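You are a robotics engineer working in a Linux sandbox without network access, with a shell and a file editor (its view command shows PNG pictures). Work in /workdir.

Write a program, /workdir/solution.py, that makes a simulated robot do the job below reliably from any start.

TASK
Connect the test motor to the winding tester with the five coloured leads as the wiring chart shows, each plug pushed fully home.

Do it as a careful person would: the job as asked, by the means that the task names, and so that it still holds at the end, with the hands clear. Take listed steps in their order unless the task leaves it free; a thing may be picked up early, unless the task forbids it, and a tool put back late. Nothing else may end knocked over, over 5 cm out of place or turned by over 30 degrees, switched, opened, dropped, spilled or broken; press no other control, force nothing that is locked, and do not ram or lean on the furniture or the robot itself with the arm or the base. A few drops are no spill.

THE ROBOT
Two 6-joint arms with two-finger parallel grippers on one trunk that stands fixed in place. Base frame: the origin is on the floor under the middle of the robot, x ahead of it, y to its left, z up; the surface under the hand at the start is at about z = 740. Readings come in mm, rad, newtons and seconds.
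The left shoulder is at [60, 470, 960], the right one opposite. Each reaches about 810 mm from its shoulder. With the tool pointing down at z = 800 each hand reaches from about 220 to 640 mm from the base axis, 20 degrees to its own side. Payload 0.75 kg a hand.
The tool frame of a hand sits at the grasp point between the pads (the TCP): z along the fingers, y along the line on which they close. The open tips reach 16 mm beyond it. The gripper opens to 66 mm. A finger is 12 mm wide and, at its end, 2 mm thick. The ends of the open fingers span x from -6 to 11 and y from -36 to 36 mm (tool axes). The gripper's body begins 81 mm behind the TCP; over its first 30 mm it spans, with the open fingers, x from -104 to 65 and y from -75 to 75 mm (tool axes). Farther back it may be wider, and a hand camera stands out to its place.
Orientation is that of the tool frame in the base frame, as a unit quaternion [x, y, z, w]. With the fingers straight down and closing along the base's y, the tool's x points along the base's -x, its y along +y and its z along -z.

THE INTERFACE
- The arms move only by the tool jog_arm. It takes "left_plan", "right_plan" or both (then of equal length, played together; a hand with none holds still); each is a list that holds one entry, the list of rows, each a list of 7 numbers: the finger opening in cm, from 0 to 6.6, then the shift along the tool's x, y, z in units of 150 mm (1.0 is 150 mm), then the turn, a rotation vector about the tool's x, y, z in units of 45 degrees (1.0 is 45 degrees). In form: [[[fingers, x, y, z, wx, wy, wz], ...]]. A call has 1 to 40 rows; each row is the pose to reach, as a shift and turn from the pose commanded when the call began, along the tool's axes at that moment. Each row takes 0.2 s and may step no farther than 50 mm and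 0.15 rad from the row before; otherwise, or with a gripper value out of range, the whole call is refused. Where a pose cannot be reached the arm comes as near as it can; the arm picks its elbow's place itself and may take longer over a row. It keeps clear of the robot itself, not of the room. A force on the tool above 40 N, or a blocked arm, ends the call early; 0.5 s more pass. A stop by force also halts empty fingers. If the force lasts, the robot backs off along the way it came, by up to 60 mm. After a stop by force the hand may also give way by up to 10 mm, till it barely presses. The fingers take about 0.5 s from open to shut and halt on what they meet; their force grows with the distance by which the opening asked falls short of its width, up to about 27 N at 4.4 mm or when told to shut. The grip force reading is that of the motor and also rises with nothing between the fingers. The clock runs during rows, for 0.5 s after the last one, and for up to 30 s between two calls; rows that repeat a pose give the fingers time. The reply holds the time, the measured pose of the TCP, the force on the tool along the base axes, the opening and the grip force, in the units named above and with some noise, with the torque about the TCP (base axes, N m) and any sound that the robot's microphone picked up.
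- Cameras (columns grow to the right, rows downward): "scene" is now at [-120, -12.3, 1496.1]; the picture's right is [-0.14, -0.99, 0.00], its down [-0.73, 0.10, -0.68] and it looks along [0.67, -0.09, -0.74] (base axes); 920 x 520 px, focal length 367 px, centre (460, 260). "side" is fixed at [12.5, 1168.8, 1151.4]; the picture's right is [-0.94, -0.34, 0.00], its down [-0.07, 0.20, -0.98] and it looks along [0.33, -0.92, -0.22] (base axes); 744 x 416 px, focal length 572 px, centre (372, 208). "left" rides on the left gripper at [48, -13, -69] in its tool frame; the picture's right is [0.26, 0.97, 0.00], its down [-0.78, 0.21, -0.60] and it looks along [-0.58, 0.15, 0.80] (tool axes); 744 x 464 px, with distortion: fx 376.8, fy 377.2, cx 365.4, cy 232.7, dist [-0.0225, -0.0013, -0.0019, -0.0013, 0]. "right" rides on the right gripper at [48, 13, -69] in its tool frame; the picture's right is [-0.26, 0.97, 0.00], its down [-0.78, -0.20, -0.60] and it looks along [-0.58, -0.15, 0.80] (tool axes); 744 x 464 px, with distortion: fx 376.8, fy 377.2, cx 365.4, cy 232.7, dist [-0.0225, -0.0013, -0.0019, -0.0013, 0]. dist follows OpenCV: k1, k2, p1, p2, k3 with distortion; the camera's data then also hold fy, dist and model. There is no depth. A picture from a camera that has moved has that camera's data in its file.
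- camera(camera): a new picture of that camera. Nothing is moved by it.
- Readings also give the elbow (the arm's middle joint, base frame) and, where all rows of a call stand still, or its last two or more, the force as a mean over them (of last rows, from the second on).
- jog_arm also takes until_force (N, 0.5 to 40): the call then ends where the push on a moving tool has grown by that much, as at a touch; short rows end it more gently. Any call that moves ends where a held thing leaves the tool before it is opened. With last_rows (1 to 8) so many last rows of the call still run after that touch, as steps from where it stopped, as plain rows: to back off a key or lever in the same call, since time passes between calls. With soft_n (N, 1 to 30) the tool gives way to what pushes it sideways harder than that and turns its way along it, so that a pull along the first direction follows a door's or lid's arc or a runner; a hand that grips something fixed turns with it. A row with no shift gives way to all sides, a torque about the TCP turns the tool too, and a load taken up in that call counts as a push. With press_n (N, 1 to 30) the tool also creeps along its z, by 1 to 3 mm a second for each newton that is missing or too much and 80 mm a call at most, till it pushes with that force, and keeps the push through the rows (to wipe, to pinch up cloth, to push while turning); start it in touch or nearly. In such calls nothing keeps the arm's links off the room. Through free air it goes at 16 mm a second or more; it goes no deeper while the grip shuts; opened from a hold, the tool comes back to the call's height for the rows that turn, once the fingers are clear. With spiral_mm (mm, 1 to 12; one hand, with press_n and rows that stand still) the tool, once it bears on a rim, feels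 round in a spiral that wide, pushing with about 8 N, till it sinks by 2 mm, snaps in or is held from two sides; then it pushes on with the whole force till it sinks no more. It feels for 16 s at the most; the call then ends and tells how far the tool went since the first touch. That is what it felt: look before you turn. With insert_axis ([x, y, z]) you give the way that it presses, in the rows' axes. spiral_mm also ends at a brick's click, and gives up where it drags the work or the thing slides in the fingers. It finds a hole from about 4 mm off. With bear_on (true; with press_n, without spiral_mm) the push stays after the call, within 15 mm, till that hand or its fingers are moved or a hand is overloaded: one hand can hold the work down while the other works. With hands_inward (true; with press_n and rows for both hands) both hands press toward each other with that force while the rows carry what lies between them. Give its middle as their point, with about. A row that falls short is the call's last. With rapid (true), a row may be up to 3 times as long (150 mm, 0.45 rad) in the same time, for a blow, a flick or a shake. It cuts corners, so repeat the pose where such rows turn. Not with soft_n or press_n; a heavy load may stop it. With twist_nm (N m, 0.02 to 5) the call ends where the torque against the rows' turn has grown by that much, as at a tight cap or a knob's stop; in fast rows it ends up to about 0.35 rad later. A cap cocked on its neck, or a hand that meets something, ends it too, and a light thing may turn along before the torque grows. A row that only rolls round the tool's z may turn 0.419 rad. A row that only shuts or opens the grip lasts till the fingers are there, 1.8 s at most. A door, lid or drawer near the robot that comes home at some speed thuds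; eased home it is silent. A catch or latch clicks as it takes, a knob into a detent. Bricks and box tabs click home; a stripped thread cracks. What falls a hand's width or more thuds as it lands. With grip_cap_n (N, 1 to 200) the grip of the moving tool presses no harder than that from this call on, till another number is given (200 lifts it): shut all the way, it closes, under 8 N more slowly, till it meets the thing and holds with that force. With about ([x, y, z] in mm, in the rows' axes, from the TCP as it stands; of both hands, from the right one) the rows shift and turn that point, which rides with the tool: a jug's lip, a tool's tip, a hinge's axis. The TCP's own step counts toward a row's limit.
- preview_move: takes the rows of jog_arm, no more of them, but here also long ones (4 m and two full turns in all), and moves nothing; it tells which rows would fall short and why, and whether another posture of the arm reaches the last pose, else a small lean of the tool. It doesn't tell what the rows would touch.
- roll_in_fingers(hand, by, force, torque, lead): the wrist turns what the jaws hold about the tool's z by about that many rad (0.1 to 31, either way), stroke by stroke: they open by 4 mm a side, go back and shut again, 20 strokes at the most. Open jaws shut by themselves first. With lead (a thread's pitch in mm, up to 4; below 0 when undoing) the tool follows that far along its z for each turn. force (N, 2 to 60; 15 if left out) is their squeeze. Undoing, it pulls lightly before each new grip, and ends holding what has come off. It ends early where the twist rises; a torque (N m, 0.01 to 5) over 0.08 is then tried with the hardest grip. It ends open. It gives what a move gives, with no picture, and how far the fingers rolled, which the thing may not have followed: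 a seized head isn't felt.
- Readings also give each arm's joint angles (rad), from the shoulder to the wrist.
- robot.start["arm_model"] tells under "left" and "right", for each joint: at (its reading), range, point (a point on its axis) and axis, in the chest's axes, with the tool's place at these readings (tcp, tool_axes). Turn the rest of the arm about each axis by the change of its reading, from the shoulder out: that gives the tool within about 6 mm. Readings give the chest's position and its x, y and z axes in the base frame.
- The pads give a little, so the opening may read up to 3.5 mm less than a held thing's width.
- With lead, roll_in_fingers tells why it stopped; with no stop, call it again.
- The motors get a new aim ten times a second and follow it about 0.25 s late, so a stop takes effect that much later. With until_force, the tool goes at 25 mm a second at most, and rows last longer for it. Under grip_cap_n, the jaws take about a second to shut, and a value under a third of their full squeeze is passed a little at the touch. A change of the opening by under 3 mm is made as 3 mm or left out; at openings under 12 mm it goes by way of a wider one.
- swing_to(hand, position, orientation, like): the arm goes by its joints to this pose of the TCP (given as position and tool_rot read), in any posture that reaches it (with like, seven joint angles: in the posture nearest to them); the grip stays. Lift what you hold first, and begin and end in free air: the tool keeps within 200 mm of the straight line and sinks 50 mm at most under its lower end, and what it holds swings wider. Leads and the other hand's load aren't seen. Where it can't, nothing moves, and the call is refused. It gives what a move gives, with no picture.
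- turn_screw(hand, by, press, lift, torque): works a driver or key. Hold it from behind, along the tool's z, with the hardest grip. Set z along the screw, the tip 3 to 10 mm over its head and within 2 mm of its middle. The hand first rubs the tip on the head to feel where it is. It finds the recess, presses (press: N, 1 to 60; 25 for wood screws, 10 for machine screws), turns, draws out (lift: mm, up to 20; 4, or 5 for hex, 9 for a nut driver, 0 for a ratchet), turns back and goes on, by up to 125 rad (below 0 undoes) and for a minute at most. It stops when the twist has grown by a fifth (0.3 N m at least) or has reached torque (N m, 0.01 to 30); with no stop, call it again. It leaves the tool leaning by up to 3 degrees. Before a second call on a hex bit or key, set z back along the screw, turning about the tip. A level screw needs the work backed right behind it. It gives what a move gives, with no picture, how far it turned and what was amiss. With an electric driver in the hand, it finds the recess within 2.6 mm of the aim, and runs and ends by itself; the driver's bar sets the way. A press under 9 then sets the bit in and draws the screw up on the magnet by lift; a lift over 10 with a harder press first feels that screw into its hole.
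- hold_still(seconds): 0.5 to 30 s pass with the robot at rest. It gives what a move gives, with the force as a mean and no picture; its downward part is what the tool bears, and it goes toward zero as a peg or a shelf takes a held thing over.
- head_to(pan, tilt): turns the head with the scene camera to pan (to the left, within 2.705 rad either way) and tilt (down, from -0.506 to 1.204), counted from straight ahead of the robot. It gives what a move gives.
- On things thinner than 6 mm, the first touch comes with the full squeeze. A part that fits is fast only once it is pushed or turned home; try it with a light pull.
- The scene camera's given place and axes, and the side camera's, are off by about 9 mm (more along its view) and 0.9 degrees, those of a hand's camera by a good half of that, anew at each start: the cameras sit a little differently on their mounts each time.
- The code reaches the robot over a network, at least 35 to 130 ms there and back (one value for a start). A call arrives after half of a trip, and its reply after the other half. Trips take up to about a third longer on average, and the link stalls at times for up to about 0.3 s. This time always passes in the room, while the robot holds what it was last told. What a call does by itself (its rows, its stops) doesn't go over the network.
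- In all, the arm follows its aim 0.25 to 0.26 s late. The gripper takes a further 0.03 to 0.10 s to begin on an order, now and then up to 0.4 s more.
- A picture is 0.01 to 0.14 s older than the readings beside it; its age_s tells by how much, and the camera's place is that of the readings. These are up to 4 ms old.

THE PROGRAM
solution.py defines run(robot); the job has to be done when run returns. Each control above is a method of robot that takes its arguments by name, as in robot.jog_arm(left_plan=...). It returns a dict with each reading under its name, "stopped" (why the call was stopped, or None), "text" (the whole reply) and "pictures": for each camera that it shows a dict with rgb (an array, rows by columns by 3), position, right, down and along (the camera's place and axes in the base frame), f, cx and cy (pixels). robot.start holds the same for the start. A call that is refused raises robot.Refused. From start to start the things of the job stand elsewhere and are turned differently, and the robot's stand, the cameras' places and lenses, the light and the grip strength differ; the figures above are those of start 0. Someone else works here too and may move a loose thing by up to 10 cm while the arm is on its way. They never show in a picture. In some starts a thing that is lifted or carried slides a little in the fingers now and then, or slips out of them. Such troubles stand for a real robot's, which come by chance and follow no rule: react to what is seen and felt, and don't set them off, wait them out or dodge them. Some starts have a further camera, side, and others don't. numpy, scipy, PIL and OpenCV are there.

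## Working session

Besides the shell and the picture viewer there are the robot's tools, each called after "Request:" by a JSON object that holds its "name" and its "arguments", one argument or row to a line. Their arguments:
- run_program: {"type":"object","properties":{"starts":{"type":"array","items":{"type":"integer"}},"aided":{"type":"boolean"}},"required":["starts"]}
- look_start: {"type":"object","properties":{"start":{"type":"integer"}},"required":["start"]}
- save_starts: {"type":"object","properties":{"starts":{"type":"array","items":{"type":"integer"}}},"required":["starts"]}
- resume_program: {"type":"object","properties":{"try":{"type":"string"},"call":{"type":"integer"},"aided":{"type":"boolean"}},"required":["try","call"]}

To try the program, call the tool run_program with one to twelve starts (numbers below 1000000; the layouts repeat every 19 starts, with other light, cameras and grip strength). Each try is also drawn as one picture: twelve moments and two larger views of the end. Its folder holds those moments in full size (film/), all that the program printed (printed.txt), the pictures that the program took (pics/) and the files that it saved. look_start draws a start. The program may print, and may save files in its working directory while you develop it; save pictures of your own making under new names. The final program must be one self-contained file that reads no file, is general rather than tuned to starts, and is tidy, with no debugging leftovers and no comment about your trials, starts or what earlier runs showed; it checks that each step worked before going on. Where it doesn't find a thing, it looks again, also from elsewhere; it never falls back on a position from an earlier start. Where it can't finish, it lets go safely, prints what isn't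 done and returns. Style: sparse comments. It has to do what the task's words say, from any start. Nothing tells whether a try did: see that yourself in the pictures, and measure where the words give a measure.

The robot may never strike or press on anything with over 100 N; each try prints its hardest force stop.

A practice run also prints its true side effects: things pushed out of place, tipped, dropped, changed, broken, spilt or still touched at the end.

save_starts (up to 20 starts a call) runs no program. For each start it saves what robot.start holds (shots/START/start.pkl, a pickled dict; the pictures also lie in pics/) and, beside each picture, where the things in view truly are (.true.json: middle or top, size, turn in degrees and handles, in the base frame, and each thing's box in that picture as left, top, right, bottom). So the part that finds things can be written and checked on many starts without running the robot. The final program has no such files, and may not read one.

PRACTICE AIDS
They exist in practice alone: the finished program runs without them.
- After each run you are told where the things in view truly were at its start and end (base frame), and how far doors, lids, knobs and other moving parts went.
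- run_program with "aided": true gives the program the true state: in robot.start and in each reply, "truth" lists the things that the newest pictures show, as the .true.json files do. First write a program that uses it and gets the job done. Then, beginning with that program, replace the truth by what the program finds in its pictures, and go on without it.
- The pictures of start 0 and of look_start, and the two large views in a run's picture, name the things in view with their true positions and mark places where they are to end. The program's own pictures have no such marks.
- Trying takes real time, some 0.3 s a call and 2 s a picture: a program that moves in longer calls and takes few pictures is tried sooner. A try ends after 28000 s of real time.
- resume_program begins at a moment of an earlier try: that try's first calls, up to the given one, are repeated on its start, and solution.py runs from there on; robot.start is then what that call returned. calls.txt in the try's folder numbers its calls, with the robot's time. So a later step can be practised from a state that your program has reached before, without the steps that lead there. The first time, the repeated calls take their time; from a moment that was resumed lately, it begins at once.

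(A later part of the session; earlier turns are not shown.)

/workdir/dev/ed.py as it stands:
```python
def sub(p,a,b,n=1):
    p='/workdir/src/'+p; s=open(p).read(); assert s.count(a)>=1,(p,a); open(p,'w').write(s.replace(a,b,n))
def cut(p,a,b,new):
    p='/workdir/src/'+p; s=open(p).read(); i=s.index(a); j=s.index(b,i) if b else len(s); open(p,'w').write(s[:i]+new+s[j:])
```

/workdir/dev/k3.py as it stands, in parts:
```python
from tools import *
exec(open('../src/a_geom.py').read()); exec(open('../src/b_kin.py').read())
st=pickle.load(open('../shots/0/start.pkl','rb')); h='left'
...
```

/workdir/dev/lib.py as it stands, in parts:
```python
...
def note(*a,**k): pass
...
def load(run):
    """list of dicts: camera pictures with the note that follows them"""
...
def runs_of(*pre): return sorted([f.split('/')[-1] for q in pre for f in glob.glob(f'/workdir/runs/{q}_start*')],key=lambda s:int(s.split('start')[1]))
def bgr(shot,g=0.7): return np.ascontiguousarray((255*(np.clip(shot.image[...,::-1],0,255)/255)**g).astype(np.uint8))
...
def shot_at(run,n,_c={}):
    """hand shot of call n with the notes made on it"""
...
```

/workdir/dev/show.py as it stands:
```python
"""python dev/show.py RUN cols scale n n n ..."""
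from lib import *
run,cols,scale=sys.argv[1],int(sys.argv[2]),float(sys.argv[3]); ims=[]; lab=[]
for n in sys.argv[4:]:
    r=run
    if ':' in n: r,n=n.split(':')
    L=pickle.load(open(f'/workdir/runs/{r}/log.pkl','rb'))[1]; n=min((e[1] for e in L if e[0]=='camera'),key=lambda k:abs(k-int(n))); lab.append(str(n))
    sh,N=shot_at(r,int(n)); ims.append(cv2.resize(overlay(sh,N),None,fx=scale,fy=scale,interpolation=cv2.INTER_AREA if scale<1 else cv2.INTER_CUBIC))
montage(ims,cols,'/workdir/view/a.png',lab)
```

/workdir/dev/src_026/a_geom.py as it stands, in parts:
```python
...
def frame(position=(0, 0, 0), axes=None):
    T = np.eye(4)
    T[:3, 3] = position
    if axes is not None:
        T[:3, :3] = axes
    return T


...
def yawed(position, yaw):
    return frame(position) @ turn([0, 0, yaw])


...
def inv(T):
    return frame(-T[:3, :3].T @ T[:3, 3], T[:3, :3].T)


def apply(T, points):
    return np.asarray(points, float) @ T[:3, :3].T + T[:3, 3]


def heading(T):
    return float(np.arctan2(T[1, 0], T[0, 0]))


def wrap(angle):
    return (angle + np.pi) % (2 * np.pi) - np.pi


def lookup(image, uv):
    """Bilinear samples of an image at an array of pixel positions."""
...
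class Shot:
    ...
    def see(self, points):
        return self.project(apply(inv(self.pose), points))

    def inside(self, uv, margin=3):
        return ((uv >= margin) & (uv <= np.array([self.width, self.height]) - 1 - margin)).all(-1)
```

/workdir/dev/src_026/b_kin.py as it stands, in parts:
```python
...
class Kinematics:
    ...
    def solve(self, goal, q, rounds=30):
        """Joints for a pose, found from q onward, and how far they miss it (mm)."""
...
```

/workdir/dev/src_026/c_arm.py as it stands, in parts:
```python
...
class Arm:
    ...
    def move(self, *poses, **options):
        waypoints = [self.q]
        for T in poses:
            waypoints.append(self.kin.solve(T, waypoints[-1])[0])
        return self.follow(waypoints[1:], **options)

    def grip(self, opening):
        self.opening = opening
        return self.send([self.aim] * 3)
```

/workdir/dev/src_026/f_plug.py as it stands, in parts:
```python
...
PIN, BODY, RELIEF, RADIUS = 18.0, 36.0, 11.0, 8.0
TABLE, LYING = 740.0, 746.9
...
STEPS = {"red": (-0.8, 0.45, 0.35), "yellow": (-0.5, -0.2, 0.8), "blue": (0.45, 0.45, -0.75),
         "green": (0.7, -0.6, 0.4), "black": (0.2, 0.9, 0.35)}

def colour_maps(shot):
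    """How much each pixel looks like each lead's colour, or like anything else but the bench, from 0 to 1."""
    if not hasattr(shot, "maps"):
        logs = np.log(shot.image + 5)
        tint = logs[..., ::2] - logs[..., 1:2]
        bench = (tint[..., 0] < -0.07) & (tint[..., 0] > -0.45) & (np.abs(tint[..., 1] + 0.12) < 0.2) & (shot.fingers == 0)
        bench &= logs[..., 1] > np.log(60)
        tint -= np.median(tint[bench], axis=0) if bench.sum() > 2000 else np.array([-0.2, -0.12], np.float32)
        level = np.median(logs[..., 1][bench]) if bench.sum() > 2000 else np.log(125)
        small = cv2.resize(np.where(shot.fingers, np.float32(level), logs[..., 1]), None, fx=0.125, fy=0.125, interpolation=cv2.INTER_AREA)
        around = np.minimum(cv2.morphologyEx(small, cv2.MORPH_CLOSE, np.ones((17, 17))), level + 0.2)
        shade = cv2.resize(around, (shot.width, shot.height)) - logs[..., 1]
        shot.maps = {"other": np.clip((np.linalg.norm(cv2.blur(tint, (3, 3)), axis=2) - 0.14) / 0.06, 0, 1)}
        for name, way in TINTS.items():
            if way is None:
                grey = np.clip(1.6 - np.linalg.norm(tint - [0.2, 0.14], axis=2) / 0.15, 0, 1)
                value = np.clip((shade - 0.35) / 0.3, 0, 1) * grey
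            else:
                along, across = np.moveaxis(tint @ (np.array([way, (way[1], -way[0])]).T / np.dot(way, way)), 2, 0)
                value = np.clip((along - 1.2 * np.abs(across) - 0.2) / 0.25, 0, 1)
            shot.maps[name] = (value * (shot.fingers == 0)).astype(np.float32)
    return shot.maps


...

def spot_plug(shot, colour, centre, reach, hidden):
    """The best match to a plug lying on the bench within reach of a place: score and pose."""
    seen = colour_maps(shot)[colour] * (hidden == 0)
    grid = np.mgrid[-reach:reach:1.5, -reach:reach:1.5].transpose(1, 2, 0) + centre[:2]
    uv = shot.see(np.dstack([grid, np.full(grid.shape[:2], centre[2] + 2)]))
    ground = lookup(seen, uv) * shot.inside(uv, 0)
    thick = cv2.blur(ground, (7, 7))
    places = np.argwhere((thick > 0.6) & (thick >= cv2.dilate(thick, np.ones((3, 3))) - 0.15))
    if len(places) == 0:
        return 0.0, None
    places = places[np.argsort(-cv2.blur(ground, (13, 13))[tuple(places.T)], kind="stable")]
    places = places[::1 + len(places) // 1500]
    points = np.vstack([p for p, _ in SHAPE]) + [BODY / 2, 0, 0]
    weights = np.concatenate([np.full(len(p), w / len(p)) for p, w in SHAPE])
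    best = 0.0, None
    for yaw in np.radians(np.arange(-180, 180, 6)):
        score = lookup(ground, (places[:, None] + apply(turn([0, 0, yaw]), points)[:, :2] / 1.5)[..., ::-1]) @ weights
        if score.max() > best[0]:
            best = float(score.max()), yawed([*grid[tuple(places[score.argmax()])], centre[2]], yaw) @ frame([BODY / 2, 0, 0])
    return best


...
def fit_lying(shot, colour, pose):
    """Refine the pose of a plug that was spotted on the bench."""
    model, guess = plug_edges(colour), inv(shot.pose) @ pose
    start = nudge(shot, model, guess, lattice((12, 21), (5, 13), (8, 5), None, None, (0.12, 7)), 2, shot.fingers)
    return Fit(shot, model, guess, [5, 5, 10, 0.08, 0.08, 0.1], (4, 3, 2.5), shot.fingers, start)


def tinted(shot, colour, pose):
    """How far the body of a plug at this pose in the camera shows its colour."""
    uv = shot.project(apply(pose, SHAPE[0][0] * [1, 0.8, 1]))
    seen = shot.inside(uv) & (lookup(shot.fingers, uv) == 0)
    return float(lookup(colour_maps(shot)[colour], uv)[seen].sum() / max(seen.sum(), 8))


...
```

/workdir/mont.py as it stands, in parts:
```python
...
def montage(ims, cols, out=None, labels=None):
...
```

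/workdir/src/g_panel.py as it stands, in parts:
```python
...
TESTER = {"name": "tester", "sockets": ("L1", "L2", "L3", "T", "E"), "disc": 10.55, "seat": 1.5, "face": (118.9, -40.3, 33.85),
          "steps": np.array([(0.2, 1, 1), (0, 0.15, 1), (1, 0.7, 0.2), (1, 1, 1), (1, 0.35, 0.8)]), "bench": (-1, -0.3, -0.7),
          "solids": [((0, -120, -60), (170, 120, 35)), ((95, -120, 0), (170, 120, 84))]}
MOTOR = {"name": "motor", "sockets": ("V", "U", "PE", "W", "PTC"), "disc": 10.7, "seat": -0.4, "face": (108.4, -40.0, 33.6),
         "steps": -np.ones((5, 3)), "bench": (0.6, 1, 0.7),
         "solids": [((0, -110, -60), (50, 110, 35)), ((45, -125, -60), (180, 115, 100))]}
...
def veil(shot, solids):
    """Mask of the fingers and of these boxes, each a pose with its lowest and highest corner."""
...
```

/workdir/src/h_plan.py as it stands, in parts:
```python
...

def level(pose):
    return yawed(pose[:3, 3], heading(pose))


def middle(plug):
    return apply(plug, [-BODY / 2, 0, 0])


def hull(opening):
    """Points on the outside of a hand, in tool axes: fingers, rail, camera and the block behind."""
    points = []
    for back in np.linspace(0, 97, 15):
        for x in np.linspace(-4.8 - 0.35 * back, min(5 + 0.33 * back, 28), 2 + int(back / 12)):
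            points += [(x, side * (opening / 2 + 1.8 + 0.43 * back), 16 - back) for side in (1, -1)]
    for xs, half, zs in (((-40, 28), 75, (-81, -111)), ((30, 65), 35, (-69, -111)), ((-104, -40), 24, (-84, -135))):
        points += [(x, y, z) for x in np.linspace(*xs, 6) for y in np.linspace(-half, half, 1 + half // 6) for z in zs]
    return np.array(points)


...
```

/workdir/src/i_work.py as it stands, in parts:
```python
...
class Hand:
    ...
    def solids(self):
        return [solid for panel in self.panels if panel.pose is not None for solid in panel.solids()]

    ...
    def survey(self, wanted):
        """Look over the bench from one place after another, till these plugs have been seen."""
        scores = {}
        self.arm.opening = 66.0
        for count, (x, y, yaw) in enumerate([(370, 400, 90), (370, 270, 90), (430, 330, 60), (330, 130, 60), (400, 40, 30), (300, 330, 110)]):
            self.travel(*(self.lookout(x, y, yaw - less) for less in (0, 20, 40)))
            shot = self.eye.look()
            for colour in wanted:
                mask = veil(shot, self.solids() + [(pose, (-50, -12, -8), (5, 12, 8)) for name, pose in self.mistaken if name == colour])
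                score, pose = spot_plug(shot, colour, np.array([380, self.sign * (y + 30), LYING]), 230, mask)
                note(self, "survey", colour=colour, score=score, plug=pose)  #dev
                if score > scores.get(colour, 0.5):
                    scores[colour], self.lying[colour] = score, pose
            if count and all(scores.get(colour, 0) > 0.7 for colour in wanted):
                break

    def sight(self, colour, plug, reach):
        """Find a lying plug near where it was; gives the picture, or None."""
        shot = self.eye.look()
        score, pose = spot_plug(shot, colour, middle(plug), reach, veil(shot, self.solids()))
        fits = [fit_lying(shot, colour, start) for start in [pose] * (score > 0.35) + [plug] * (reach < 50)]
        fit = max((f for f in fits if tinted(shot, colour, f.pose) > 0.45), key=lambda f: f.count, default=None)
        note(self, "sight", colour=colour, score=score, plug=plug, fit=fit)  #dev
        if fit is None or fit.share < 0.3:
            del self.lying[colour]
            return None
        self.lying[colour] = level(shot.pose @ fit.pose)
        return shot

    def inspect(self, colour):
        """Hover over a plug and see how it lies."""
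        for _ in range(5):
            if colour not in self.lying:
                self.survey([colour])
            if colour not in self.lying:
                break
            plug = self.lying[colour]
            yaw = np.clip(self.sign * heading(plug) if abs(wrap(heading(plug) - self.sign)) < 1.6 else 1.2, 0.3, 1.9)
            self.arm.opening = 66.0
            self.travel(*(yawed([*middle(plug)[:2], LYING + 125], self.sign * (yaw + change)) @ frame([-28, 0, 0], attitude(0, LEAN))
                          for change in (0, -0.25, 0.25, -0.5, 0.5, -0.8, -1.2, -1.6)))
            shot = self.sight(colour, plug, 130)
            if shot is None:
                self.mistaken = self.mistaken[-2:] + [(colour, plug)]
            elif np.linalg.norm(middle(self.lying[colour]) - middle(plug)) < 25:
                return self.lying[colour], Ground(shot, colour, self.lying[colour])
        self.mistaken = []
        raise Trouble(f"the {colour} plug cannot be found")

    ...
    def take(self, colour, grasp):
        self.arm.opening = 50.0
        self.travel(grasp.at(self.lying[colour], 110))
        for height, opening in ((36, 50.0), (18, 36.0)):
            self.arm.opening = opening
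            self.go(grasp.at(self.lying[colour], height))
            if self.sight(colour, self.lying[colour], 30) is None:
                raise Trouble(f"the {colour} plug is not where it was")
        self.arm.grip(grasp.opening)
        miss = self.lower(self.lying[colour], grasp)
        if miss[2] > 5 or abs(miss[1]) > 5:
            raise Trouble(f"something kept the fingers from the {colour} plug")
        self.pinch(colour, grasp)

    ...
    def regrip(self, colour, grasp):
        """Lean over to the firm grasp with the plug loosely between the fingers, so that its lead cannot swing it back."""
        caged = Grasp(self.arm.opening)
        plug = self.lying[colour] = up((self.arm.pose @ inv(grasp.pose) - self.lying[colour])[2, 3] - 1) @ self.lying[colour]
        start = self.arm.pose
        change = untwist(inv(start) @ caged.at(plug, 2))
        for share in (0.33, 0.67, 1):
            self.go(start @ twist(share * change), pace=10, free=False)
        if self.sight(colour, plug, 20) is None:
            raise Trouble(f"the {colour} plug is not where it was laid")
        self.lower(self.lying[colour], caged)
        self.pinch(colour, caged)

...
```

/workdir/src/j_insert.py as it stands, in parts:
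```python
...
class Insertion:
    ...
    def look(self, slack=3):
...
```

```bash
cd /workdir && cp solution.py dev/sol_027.py && python dev/brief.py 027
```

```text
== 027_start2
29 l black>T shift@31 |4 SNAP F7 lag28 n6 out-0.34
100 l blue>L3 |7 SNAP F9 lag30 n8 out-0.29
160 l yellow>L2 shift@162 |4 SNAP F9 lag26 n10 out-0.39
231 r yellow>V |8 SNAP F9 lag44 n8 out0.02
291 l green>E |4 SNAP F7 lag31 n7 out-0.56(0.40/59 1.00)
341 r green>PE |8 |12 SNAP F9 lag35 n9 out-0.08
428 l red>L1 |4 SNAP F7 lag20 n5 out-0.47
471 r red>U way{green:3}; 474 r red>U |8 SNAP F11 lag47 n9 out0.10
534 r blue>W way{green:3}; 539 r blue>W |9 SNAP F9 lag30 n9 out0.08
601 r black>PTC way{blue:3}; 604 r black>PTC shift@606 |5 |8 SNAP F7 lag23 n8 out0.92
689 l black>T out-0.04; 691 l blue>L3 out-0.28; 693 l yellow>L2 out-0.45; 695 l green>E out-0.55(0.39/57 1.00)
697 l red>L1 out-0.37; 700 r black>PTC out0.90; 702 r blue>W out-0.05; 704 r yellow>V out0.14; 706 r green>PE out0.14; 708 r red>U out0.13
All ten plugs are home.
== 027_start6
24 l black>T way{blue:np.float64(3.0)}
30 r black>PTC shift@32 |5 SNAP F7 lag19 n5 out0.26
93 r blue>W |5 SNAP F9 lag25 n7 out0.10
143 l blue>L3 way{black:np.float64(1.5)}
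146 l blue>L3 room[11.5 22.] shift@148 |4 SNAP F7 lag23 n7 out-0.42
210 l black>T way{blue:3}; 213 l black>T shift@215 |4 SNAP F7 lag26 n6 out-0.30
277 l yellow>L2 shift@279 |4 |10 bias[0. 0.1 -1.5] |10 bias[0. -0.1 1.5] |8 bias[0. 0.3 -3.] <401 l trouble the yellow plug has slid in the fingers>
414 l yellow>L2 |5 SNAP F9 lag27 n9 out-0.40
474 r yellow>V |8 SNAP F9 lag34 n20 out-0.04
560 l green>E |7 SNAP F7 lag30 n6 out-0.32
614 r green>PE |5 SNAP F9 lag28 n7 out0.04
663 r red>U way{blue:3}; 666 r red>U |8 SNAP F7 lag26 n7 out0.20
721 l red>L1 way{yellow:3}; 726 l red>L1 |4 SNAP F7 lag20 n6 out-0.48
773 l black>T out-0.45; 775 l blue>L3 out-0.37; 777 l yellow>L2 out-0.05; 779 l green>E out-0.61; 781 l red>L1 out-0.34; 784 r black>PTC out0.10; 786 r blue>W out-0.12; 788 r yellow>V out-0.09; 790 r green>PE out-0.08; 792 r red>U out0.18
All ten plugs are home.
== 027_start27
29 l blue>L3 shift@31 |7 SNAP F7 lag19 n5 out-0.48
99 r blue>W shift@101 <None stopped in row 3 (right hand): the force on@124> <124 r trouble the arm was stopped>
131 r blue>W shift@133 <161 r trouble the blue plug has slid in the fingers>
173 r red>U |5 SNAP F9 lag46 n8 out0.21
225 l black>T way{blue:3}; 228 l black>T shift@230 |4 SNAP F7 lag21 n8 out-0.30
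295 l red>L1 shift@297 |4 SNAP F5 lag17 n4 out-0.46
356 l green>E |5 SNAP F5 lag21 n3 out-0.42
400 r black>PTC way{blue:3}; 405 r black>PTC shift@407 |4 SNAP F9 lag31 n7 out0.18
470 r green>PE |5 SNAP F7 lag34 n5 out0.96
518 r yellow>V |3 SNAP F7 lag43 n7 out0.16
563 l yellow>L2 way{green:3}; 568 l yellow>L2 |4 SNAP F7 lag21 n5 out-0.56
616 r blue>W shift@618 |8 SNAP F9 lag37 n6 out0.21
686 l blue>L3 out-0.49; 688 l red>L1 out-0.32; 690 l black>T out-0.48; 692 l green>E out-0.34; 694 l yellow>L2 out-0.57; 697 r blue>W out0.25; 699 r red>U out0.35; 701 r black>PTC out0.34; 703 r green>PE out1.00; 705 r yellow>V out-0.00
All ten plugs are home.
== 027_start29
24 l black>T way{red:np.float64(4.5)}
30 r red>U |14 SNAP F9 lag32 n11 out-0.17
108 l red>L1 |4 SNAP F11 lag29 n10 out-0.41
161 l black>T way{blue:3}; 173 l green>E |5 SNAP F11 lag42 n9 out-0.69
230 r green>PE |4 SNAP F7 lag24 n6 out0.48
279 r yellow>V |4 SNAP F9 lag37 n8 out-0.25
328 l yellow>L2 way{blue:np.float64(1.5)}
334 l blue>L3 |13 SNAP F5 lag21 n3 out-0.63
391 l yellow>L2 way{blue:3}; 394 l yellow>L2 |4 SNAP F7 lag23 n8 out-0.43
449 r blue>W |5 SNAP F7 lag22 n4 out0.21
492 l black>T way{yellow:3}; 495 l black>T |9 SNAP F7 lag26 n6 out-0.43
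551 r black>PTC way{blue:3}; 556 r black>PTC shift@558 <567 r trouble something kept the fingers from the black plug>
572 r black>PTC way{blue:3}; 575 r black>PTC shift@577 <586 r trouble something kept the fingers from the black plug>
591 r black>PTC way{blue:3}; 594 r black>PTC shift@596 <605 r trouble something kept the fingers from the black plug>
610 r black>PTC way{blue:3}; 613 r black>PTC shift@615 <624 r trouble something kept the fingers from the black plug>
629 r black>PTC way{blue:3}; 632 r black>PTC shift@634 shift@655 <670 r lost black> <670 r trouble the black plug is not in the fingers>
675 r black>PTC way{blue:3}; 682 r black>PTC shift@684 |7 SNAP F7 lag19 n6 out-0.04
746 l black>T out-0.41; 748 l red>L1 out-0.25; 750 l green>E out-0.68; 752 l yellow>L2 out-0.03; 754 l blue>L3 out-0.71; 757 r black>PTC out-0.11; 759 r red>U out-0.17; 761 r green>PE out0.74; 763 r yellow>V out-0.36; 765 r blue>W out0.11
All ten plugs are home.
== 027_start31
31 l black>T <45 l lost black> <45 l trouble the black plug is not in the fingers>
58 l black>T shift@60 <72 l lost black> <72 l trouble the black plug is not in the fingers>
79 r yellow>V |4 SNAP F11 lag44 n9 out0.26
130 l yellow>L2 way{red:3}; 136 l green>E |5 SNAP F11 lag58 n9 out-0.27
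192 r green>PE |5 SNAP F9 lag31 n7 out0.09
244 l blue>L3 held x1.5 z-3.1 p2 g14.3 |4 SNAP F11 lag45 n12 out-0.08
301 r blue>W way{green:3,red:np.float64(1.5)}
306 l red>L1 way{blue:3}; 309 l red>L1 |8 SNAP F11 lag35 n8 out-0.19
370 l yellow>L2 |7 SNAP F9 lag32 n9 out-0.22
427 r red>U way{blue:3}; 432 r blue>W way{green:3,red:np.float64(1.5)}
435 r blue>W room[22. 10.5] shift@437 |5 SNAP F9 lag25 n7 out0.05
503 r red>U |5 SNAP F11 lag40 n7 out0.18
552 r black>PTC way{blue:3}; 555 r black>PTC shift@557 |5 SNAP F9 lag24 n7 out0.04
619 l black>T way{red:np.float64(3.0)}
628 l black>T shift@630 <644 l lost black> <644 l trouble the black plug is not in the fingers>
648 l black>T way{red:np.float64(3.0)}
657 l black>T shift@659 <665 l trouble the black plug is not where it was>
670 l black>T way{red:np.float64(3.0)}
679 l black>T shift@681 |7 SNAP F11 lag50 n10 out-0.16
756 l black>T out0.02; 758 l yellow>L2 out-0.15; 760 l green>E out-0.33; 762 l blue>L3 out0.04; 764 l red>L1 out0.06; 767 r black>PTC out-0.02; 769 r yellow>V out-0.21; 771 r green>PE out-0.05; 773 r blue>W out0.14; 775 r red>U out0.17
All ten plugs are home.
== 027_start33
33 r black>PTC shift@35 <47 r lost black> <47 r trouble the black plug is not in the fingers>
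60 r black>PTC shift@62 MISS@67 <67 r trouble the black plug is not where it was>
74 l black>T shift@76 |5 SNAP F11 lag42 n8 out0.33
146 l blue>L3 |5 SNAP F7 lag28 n7 out-0.19
197 l green>E |9 SNAP F9 lag40 n6 out-0.20
259 l yellow>L2 |10 SNAP F7 lag26 n6 out0.07
321 r yellow>V |4 SNAP F11 lag38 n7 out-0.16
371 l red>L1 held x-3.3 z-0.8 p-2 g14.6 |5 SNAP F7 lag25 n5 out-0.15
417 r red>U way{yellow:np.float64(3.0)}
420 r red>U |7 SNAP F13 lag38 n10 out0.13
483 r blue>W |5 SNAP F13 lag30 n9 out-0.01
541 r green>PE shift@543 |4 |10 SNAP F11 lag31 n7 out0.18
624 r black>PTC way{blue:3}; 633 r black>PTC shift@635 <638 r trouble the black plug is not where it was>
642 r black>PTC way{blue:3}; 651 r black>PTC shift@653 MISS@656 <656 r trouble the black plug is not where it was>
660 r black>PTC way{blue:3}; 667 r black>PTC shift@669 |4 |8 SNAP F13 lag28 n8 out-0.01
749 l black>T out-0.17; 751 l blue>L3 out-0.05; 753 l green>E out-0.33; 755 l yellow>L2 out0.32; 757 l red>L1 out0.09; 760 r black>PTC out-0.08; 762 r blue>W out0.08; 764 r green>PE out0.12; 766 r yellow>V out-0.11; 768 r red>U out0.06
All ten plugs are home.
```

```bash
cd /workdir && awk '$1>=24 && $1<=75' runs/027_start31/notes.txt | grep -v survey | cut -c1-150; cd dev && python show.py 027_start31 3 0.7 33 36 38 45 60 66 630 636 644
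```

```text
26 l job black T set()
28 l sight black score 0.92 plug [465. 317. 747.] 84 0.59/86
30 l sight black score 0.85 plug [486. 325. 763.] 88 0.56/83
30 l size {None: 3}
31 l job black T set()
33 l sight black score 0.81 plug [488. 322. 776.] 88 0.56/83
33 l ground [22. 22.] gap_to 9.23
36 l sight black score 0.74 plug [489. 319. 782.] 87 0.52/76
38 l sight black score 0.74 plug [492. 326. 775.] 86 0.52/76
40 l down [-0.4 -1.5  7.3] F [-3.  1.  1.]
41 l down [0.9 0.3 1. ] F [-0. -0.  1.]
42 l down [ 1.   0.5 -2.1] F [-4.  2.  1.]
45 l lost black
45 l trouble the black plug is not in the fingers
49 l job black T set()
55 l sight black score 0.91 plug [465. 316. 747.] 90 0.46/67
57 l sight black score 0.89 plug [488. 325. 756.] 88 0.70/103
57 l size {None: 3}
58 l job black T set()
60 l sight black score 0.91 plug [490. 327. 751.] 86 0.44/65
60 l ground [22. 22.] gap_to 1.85
60 l shift plug [489. 326. 760.] 86 place [500. 322. 760.] 50 grasp [-17.   0.  10.] 0
63 l sight black score 0.88 plug [489. 326. 760.] 86 0.52/76
65 l sight black score 0.76 plug [497. 332. 770.] 85 0.46/67
67 l down [-1.5 -0.4  4.9] F [-4.  1.  1.]
68 l down [-0.1 -1.6  2. ] F [0. 1. 1.]
69 l down [-0.7  0.  -0.5] F [1. 0. 2.]
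72 l lost black
72 l trouble the black plug is not in the fingers
```

View /workdir/view/a.png

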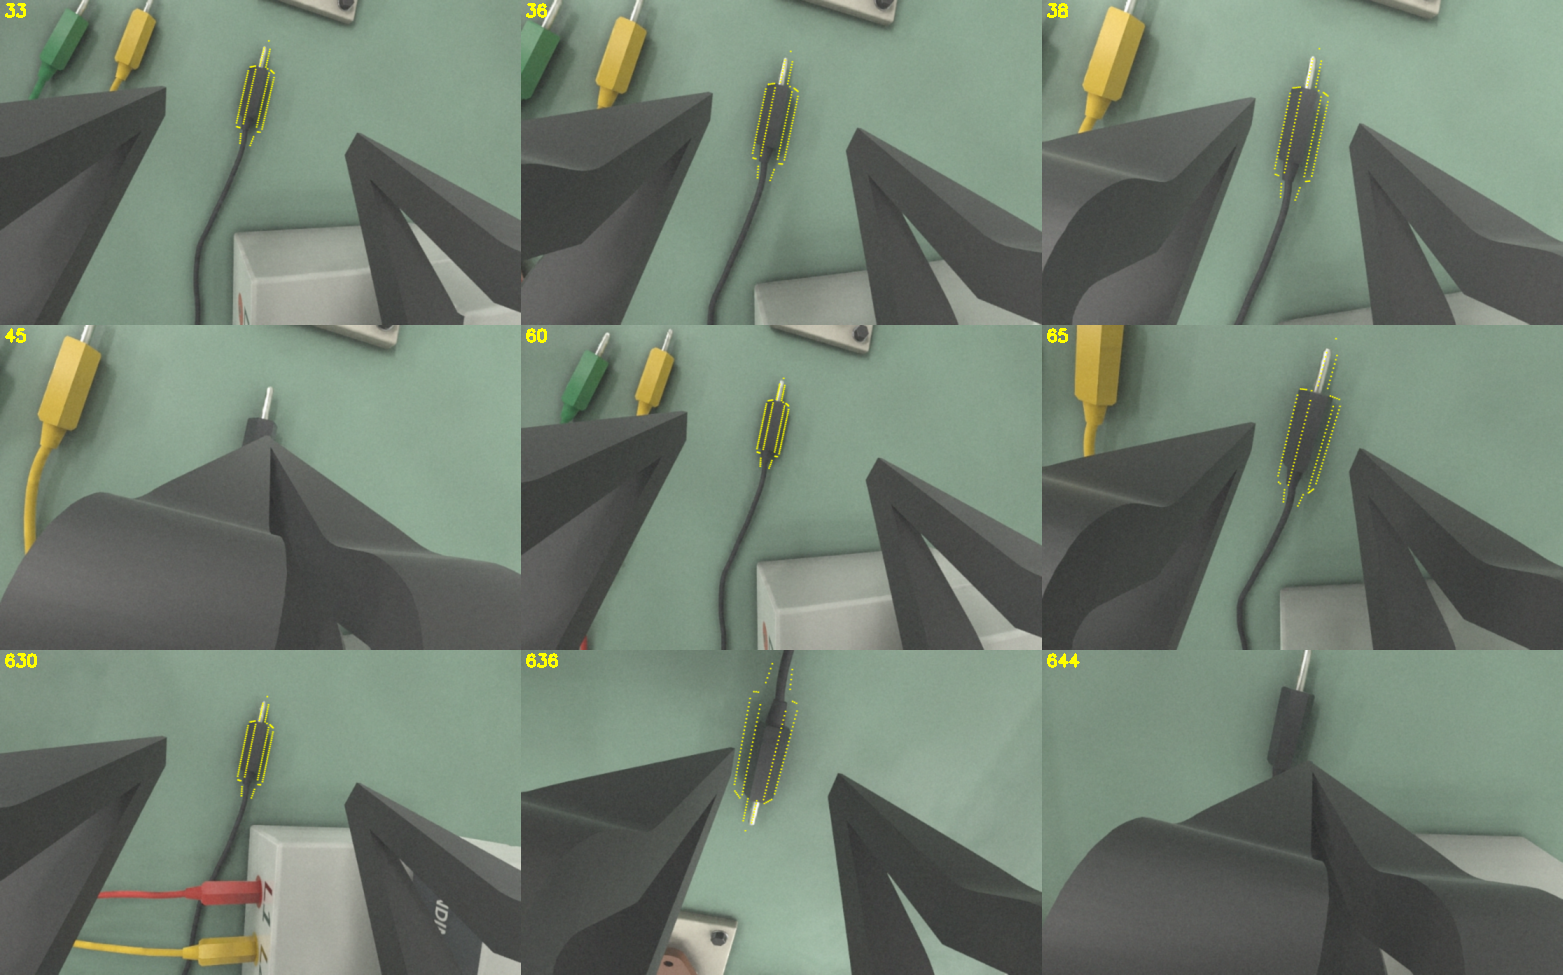

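```bash
cd /workdir/dev && cat > s1.py <<'E'
from lib import *
import collections
for run in runs_of(*sys.argv[1:]):
    st,L=pickle.load(open(f'/workdir/runs/{run}/log.pkl','rb')); res=collections.defaultdict(list)
    for e in L:
        if e[0]=='note' and e[2]=='sight' and e[3]['fit'] and e[3]['opening']==36:
            N=e[3]; P=N['pose']@N['mount']@N['fit']['pose']
            res[N['side']].append('%s%.0f'%(N['colour'][:3] if N['colour']=='black' else N['colour'][0],middle(P)[2]-LYING))
    for s in res: print(run,s[0],' '.join(res[s]))
E
python s1.py 023 024 027
```

```text
023_start0 l bla-3 bla0 b-0 r-1 g-1 y-2
023_start0 r bla-2 bla-2 bla0 b0 r-0 g-1 y-1
023_start1 l bla2 bla1 b2 r2 g2 y3
023_start1 r bla0 bla-0 bla-0 b-1 b-1 b-1 b-1 r-2 g-3 y-4 b-1 b-2 b-0 b-2
023_start2 l bla-1 bla-3 b-4 r-4 g-4 y-4
023_start2 r bla1 bla-3 b-1 b-3 g-6 y-7 r-2 r-2 r-2 r-6 bla-4 b26 b26 b25 b24
024_start2 r bla-1 b-1 r-5 g-6 y-6
024_start2 l b-4 r-4 g-4 y-5 g-4 y-4 g-6 y-5
027_start2 l bla-2 bla-3 b-4 y-3 g-4 r-4
027_start2 r y-7 g-7 r-6 b-5 bla-5
023_start4 l bla-2 bla-8 b-7 r-8 g-7 y-7
023_start4 r bla-2 bla-1 bla-1 bla0 b-1 r-1 g-1 y-1 bla-0 bla-2 bla-0 bla-1
024_start4 l bla-1 b-7 r-8 g-7 y-6
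024_start4 r bla-2 b-1 r2 g-1 y-1 bla-2 bla-2
024_start6 r bla-2 b-2 r-1 g-1 bla-4
024_start6 l r2 g3 b2 bla1 b1 bla-0
027_start6 r bla-2 b-3 y-1 g-1 r-1
027_start6 l b-2 bla1 y0 y2 g3 r2
024_start9 r bla-0 b0 r0 g0 y1
024_start9 l b-2 r-1 g-1 y-2 bla0 bla-2
027_start27 l b0 bla-0 r-1 g2 y-0
027_start27 r b-2 b0 r-1 bla-1 g-2 y-3 b-1
027_start29 r r-6 g-5 y-7 b-6 bla-4 bla-5 bla-5 bla-5 bla-4 bla-3 bla-0
027_start29 l r1 g-2 b-1 y-0 bla-1
027_start31 l bla22 bla25 g-3 b-1 r-1 y-4 bla29 bla19 bla-2
027_start31 r y-4 g-3 b-1 r-3 bla-3
027_start33 r bla4 y-5 r-8 b-7 g-0 bla-5
027_start33 l bla-0 b4 g4 y3 r3
```

```bash
cd /workdir/dev && cat > s2.py <<'E'
from lib import *
import collections,time
data=[]
for run in runs_of('024','027'):
    st,L=pickle.load(open(f'/workdir/runs/{run}/log.pkl','rb'))
    zs=collections.defaultdict(list); items=[]
    for e in L:
        if e[0]=='note' and e[2]=='sight':
            N=e[3]
            if N['colour']!='black' and N['fit'] and N['opening']<66: zs[N['side']].append(middle(N['pose']@N['mount']@N['fit']['pose'])[2])
            if N['colour']=='black': items.append((e[1],N['side'],N['opening']))
    for n,side,op in items[:14] if '31' not in run and '33' not in run else items: data.append((run,n,side,op,np.median(zs[side])))
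pickle.dump(data,open('s2.pkl','wb')); print(len(data))
sh,N=shot_at('027_start31',38)
print(np.round(sh.image[190,365:430:3]).astype(int).T)
sh,N=shot_at('027_start33',37)
E
python s2.py; python show.py 027_start33 3 0.7 35 38 40 47 62 65 67 638 656
```

```text
161
[[ 64  63  65  67  62  65  64  65  63  65  70  78  95 100 108 110 111 113 115 120 118 117]
 [ 65  65  65  69  63  67  71  75  73  78  84  95 116 121 129 133 137 138 143 144 144 145]
 [ 64  64  66  66  63  66  65  67  62  66  71  82  99 105 113 115 118 117 121 123 124 124]]Traceback (most recent call last):
  File "/workdir/dev/s2.py", line 16, in <module>
    sh,N=shot_at('027_start33',37)
         ~~~~~~~^^^^^^^^^^^^^^^^^^
  File "/workdir/dev/lib.py", line 64, in shot_at
    cams=[e for e in L if e[0]=='camera']; k=[e[1] for e in cams].index(n); cam=cams[k][2]['camera']
                                             ~~~~~~~~~~~~~~~~~~~~~~~~~~^^^
ValueError: 37 is not in list
```

View /workdir/view/a.png

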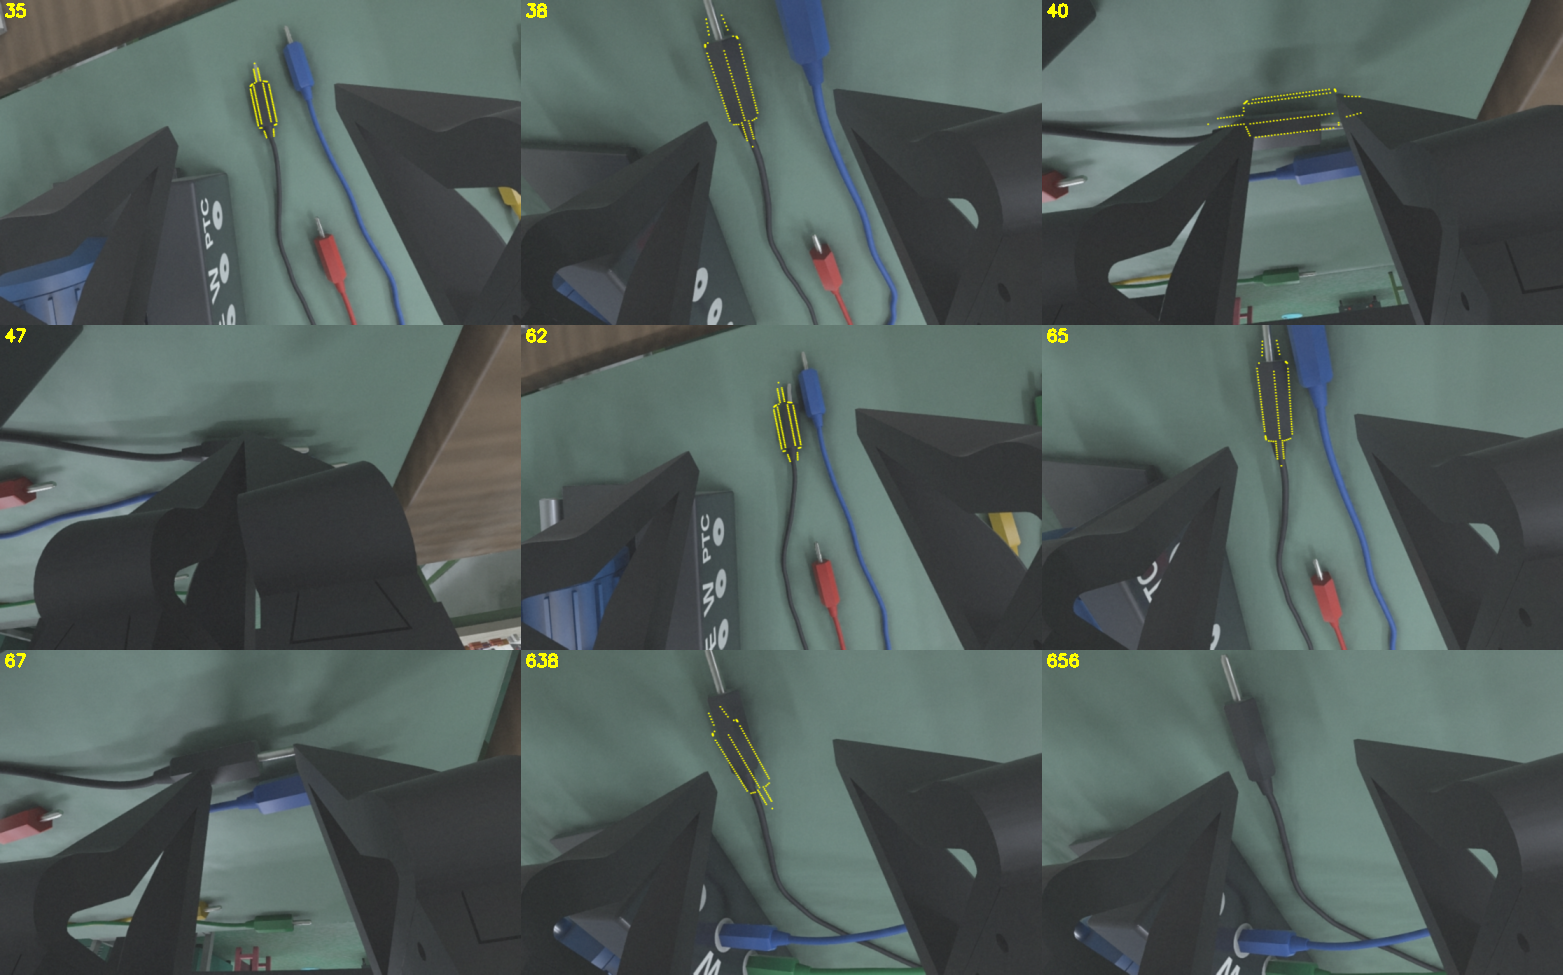

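```bash
cd /workdir/dev && cat > s3.py <<'E'
from lib import *
ims=[]
for run,n in [('027_start33',38),('027_start33',65),('027_start33',638),('027_start33',656),('027_start31',38),('027_start31',636)]:
    sh,N=shot_at(run,n); s=N['sight']; m=colour_maps(sh)['black']
    sc,p=spot_plug(sh,'black',middle(s['plug']),30,sh.fingers); print(n,round(sc,2),np.degrees(heading(p)).round(),np.degrees(heading(s['plug'])).round(),middle(p),middle(s['plug']))
    c=sh.see(middle(s['plug'])); x=int(np.clip(c[0]-70,0,600)); y=int(np.clip(c[1]-110,0,240))
    ims.append(cv2.resize(np.hstack([bgr(sh,.6)[y:y+220,x:x+140],np.dstack([np.uint8(255*m)]*3)[y:y+220,x:x+140]]),None,fx=1.8,fy=1.8))
montage(ims,3,'/workdir/view/a.png',['']*6)
E
python s3.py
```

```text
38 0.57 84.0 -100.0 [ 477.54 -381.65  733.12] [ 458.04 -380.15  733.12]
65 0.65 66.0 -96.0 [ 448.23 -392.27  745.6 ] [ 445.23 -377.27  745.6 ]
638 0.65 -126.0 -116.0 [ 457.77 -383.93  735.16] [ 447.27 -367.43  735.16]
656 0.57 66.0 -116.0 [ 458.99 -383.48  734.67] [ 446.99 -366.98  734.67]
38 0.74 90.0 86.0 [489.21 311.06 774.86] [490.71 308.06 774.86]
636 0.77 90.0 -91.0 [499.1  257.76 771.43] [490.1  262.26 771.43]
```

View /workdir/view/a.png

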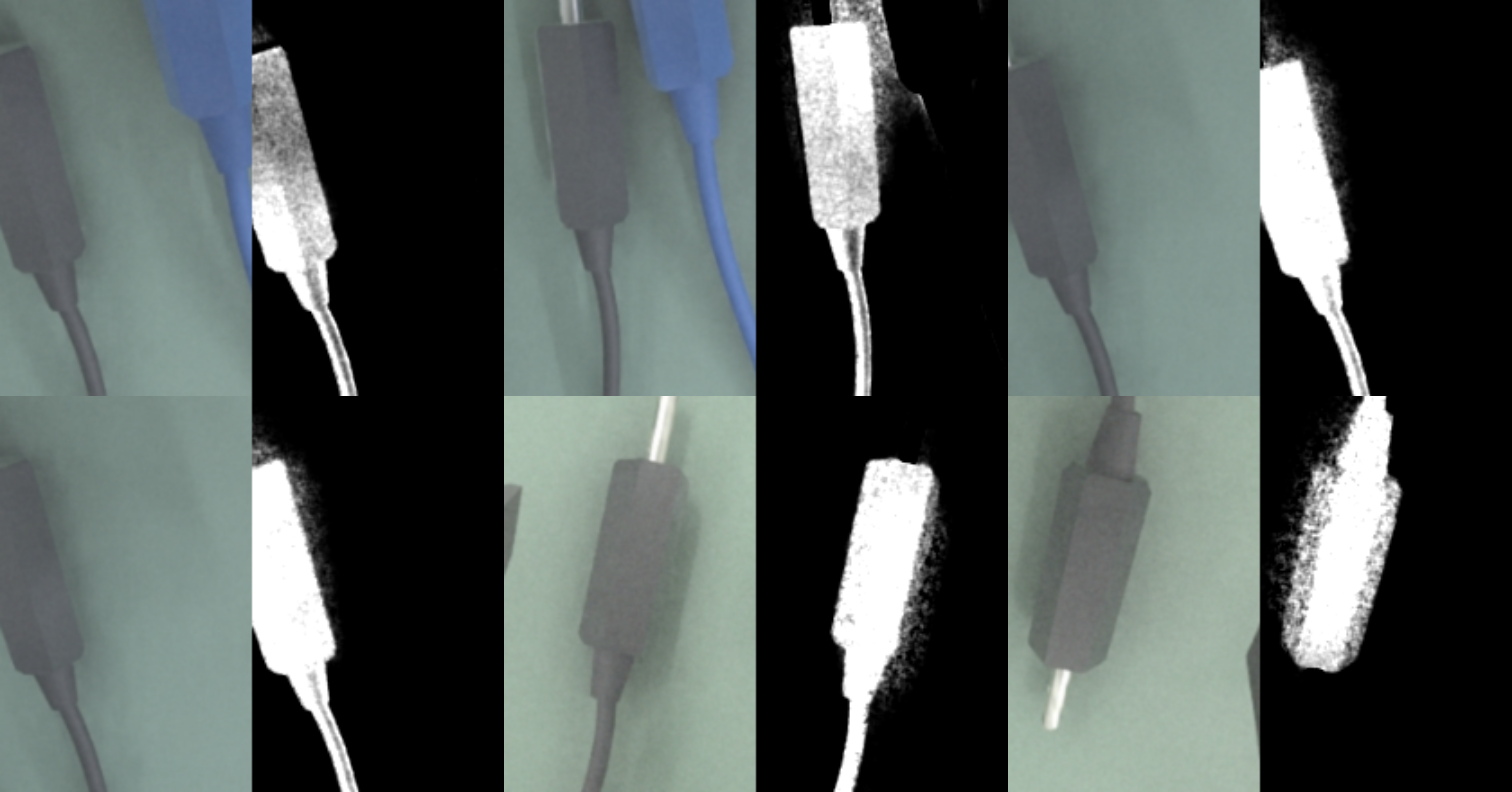

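```bash
cd /workdir/dev && python - <<'E'
from ed import *
cut('f_plug.py','def spot_plug(','    if len(places) == 0','''def spot_plug(shot, colour, near, reach, hidden, swing=180):
    """The best match to a plug on the bench within reach (mm) and swing (degrees) of a pose: score and pose."""
    seen, centre, size = colour_maps(shot)[colour] * (hidden == 0), middle(near)[:2], reach + 36
    grid = np.mgrid[-size:size:1.5, -size:size:1.5].transpose(1, 2, 0) + centre
    uv = shot.see(np.dstack([grid, np.full(grid.shape[:2], LYING)]))
    ground = lookup(seen, uv) * shot.inside(uv, 0)
    thick = cv2.blur(ground, (7, 7)) * (np.abs(grid - centre).max(2) < reach)
    places = np.argwhere((thick > 0.6) & (thick >= cv2.dilate(thick, np.ones((3, 3))) - 0.15))
''')
sub('f_plug.py','np.radians(np.arange(-180, 180, 6)):','heading(near) + np.radians(np.arange(-swing, swing + 1, 6)):')
sub('f_plug.py','yawed([*grid[tuple(places[score.argmax()])], centre[2]], yaw)','yawed([*grid[tuple(places[score.argmax()])], LYING - 2], yaw)')
cut('h_plan.py','def middle(plug)','def hull(','')
sub('f_plug.py','def colour_maps(','''def middle(plug):
    return apply(plug, [-BODY / 2, 0, 0])


def colour_maps(''')
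sub('f_plug.py','(5, 13), (8, 5), None','(5, 13), (6, 5), None')
sub('f_plug.py','[5, 5, 10, 0.08, 0.08, 0.1]','[5, 5, 4, 0.08, 0.08, 0.1]')
sub('f_plug.py','def tinted(','''def on_bench(shot, pose):
    """A plug's pose in the camera as a level one, slid along the line of sight to a height that it can have."""
    plug = level(shot.pose @ pose)
    centre = middle(plug)
    ray = centre - shot.pose[:3, 3]
    return frame(ray / ray[2] * (np.clip(centre[2], LYING - 9, LYING + 5) - centre[2])) @ plug


def tinted(''')
cut('h_plan.py','def level(pose)','def hull(','')
sub('a_geom.py','def wrap(angle)','''def level(pose):
    return yawed(pose[:3, 3], heading(pose))


def wrap(angle)''')
sub('i_work.py','np.array([380, self.sign * (y + 30), LYING]), 230','frame([398, self.sign * (y + 30), LYING]), 230')
cut('i_work.py','    def sight(self','    def inspect(','''    def sight(self, colour, plug, close):
        """Find a lying plug where it was, or, unless close by, anywhere around; gives the picture, or None."""
        shot = self.eye.look()
        score, pose = spot_plug(shot, colour, plug, 30 if close else 130, veil(shot, self.solids()), 24 if close else 180)
        fits = [fit_lying(shot, colour, start) for start in [pose] * (score > 0.35) + [plug] * close]
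        fit = max((f for f in fits if tinted(shot, colour, f.pose) > 0.45), key=lambda f: f.count, default=None)
        note(self, "sight", colour=colour, score=score, plug=plug, fit=fit)  #dev
        if fit is None or fit.share < 0.3:
            del self.lying[colour]
            return None
        self.lying[colour] = on_bench(shot, fit.pose)
        return shot

''')
sub('i_work.py','self.sight(colour, plug, 130)','self.sight(colour, plug, close=False)')
sub('i_work.py','self.sight(colour, self.lying[colour], 30)','self.sight(colour, self.lying[colour], close=True)')
sub('i_work.py','self.sight(colour, plug, 20)','self.sight(colour, plug, close=True)')
sub('c_arm.py','''        for T in poses:
            waypoints.append(self.kin.solve(T, waypoints[-1])[0])
''','''        for T in poses:
            q, miss = self.kin.solve(T, waypoints[-1])
            if miss > 10:
                return False
            waypoints.append(q)
''')
E
cat > s4.py <<'E'
from lib import *
data=pickle.load(open('s2.pkl','rb'))
ways=[(0.2,0.9,0.35),(-0.1,0.95,0.15),(-0.3,0.95,0),(-0.45,0.9,-0.1)]
R={w:[] for w in ways}
for run,n,side,op,z in data:
    sh,N=shot_at(run,n); s=N['sight']; close=op<66
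    plug=on_bench(sh,inv(sh.pose)@s['plug'])
    score,pose=spot_plug(sh,'black',plug,30 if close else 130,sh.fingers if close else veil(sh,[x for a,k in zip(s and [e for e in [s['ppose']]],[TESTER if side=='left' else MOTOR]) for x in [(a,l,h) for l,h in k['solids']]]),24 if close else 180)
    for w in ways:
        STEPS['black']=w
        fits=[fit_lying(sh,'black',st) for st in [pose]*(score>.35)+[plug]*close]
        f=max((f for f in fits if tinted(sh,'black',f.pose)>.45),key=lambda f:f.count,default=None)
        R[w].append((close,np.nan,0,0) if f is None else (close,middle(sh.pose@f.pose)[2]-z,f.share,score))
pickle.dump(R,open('s4.pkl','wb'))
for w in ways:
    A=np.array(R[w],float)
    for c in (0,1):
        B=A[A[:,0]==c]; e=B[:,1]
        print(w,'close' if c else 'far',len(B),'none',np.isnan(e).sum(),'low',(B[:,2]<.3).sum(),'z med %.1f p90 %.1f max %.1f'%(np.nanmedian(e),np.nanpercentile(abs(e),90),np.nanmax(abs(e))),'share p10 %.2f med %.2f'%tuple(np.percentile(B[:,2],[10,50])))
    print('   ',[(d[0][1:3]+d[0][9:],d[1],round(a[1]),round(a[2],2)) for d,a in zip(data,R[w]) if a[0] and a[2]>0 and (abs(a[1])>5 or a[2]<.35)])
E
python s4.py
```

```text
(0.2, 0.9, 0.35) far 79 none 1 low 4 z med -0.2 p90 4.1 max 7.6 share p10 0.48 med 0.69
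(0.2, 0.9, 0.35) close 82 none 0 low 1 z med 0.1 p90 3.7 max 10.0 share p10 0.59 med 0.72
    [('244', 31, 5, 0.69), ('244', 33, 5, 0.8), ('2733', 40, 10, 0.34), ('2733', 67, 4, 0.21)]
(-0.1, 0.95, 0.15) far 79 none 1 low 4 z med -0.1 p90 4.0 max 7.7 share p10 0.46 med 0.68
(-0.1, 0.95, 0.15) close 82 none 1 low 1 z med 0.1 p90 2.9 max 9.9 share p10 0.58 med 0.72
    [('244', 31, 5, 0.66), ('244', 33, 5, 0.74), ('2733', 40, 10, 0.31), ('2733', 79, -6, 0.66)]
(-0.3, 0.95, 0) far 79 none 1 low 5 z med 0.1 p90 3.1 max 5.1 share p10 0.40 med 0.66
(-0.3, 0.95, 0) close 82 none 0 low 2 z med 0.1 p90 2.9 max 6.2 share p10 0.54 med 0.68
    [('244', 31, 5, 0.59), ('244', 33, 5, 0.72), ('2733', 40, 1, 0.3), ('2733', 67, 6, 0.12), ('2733', 79, -6, 0.63)]
(-0.45, 0.9, -0.1) far 79 none 1 low 6 z med -0.0 p90 3.1 max 3.6 share p10 0.37 med 0.59
(-0.45, 0.9, -0.1) close 82 none 0 low 2 z med 0.2 p90 3.2 max 5.9 share p10 0.45 med 0.55
    [('272', 609, 6, 0.57), ('244', 33, 5, 0.61), ('2733', 40, 4, 0.25), ('2733', 67, 3, 0.19), ('2733', 79, -5, 0.56)]
```

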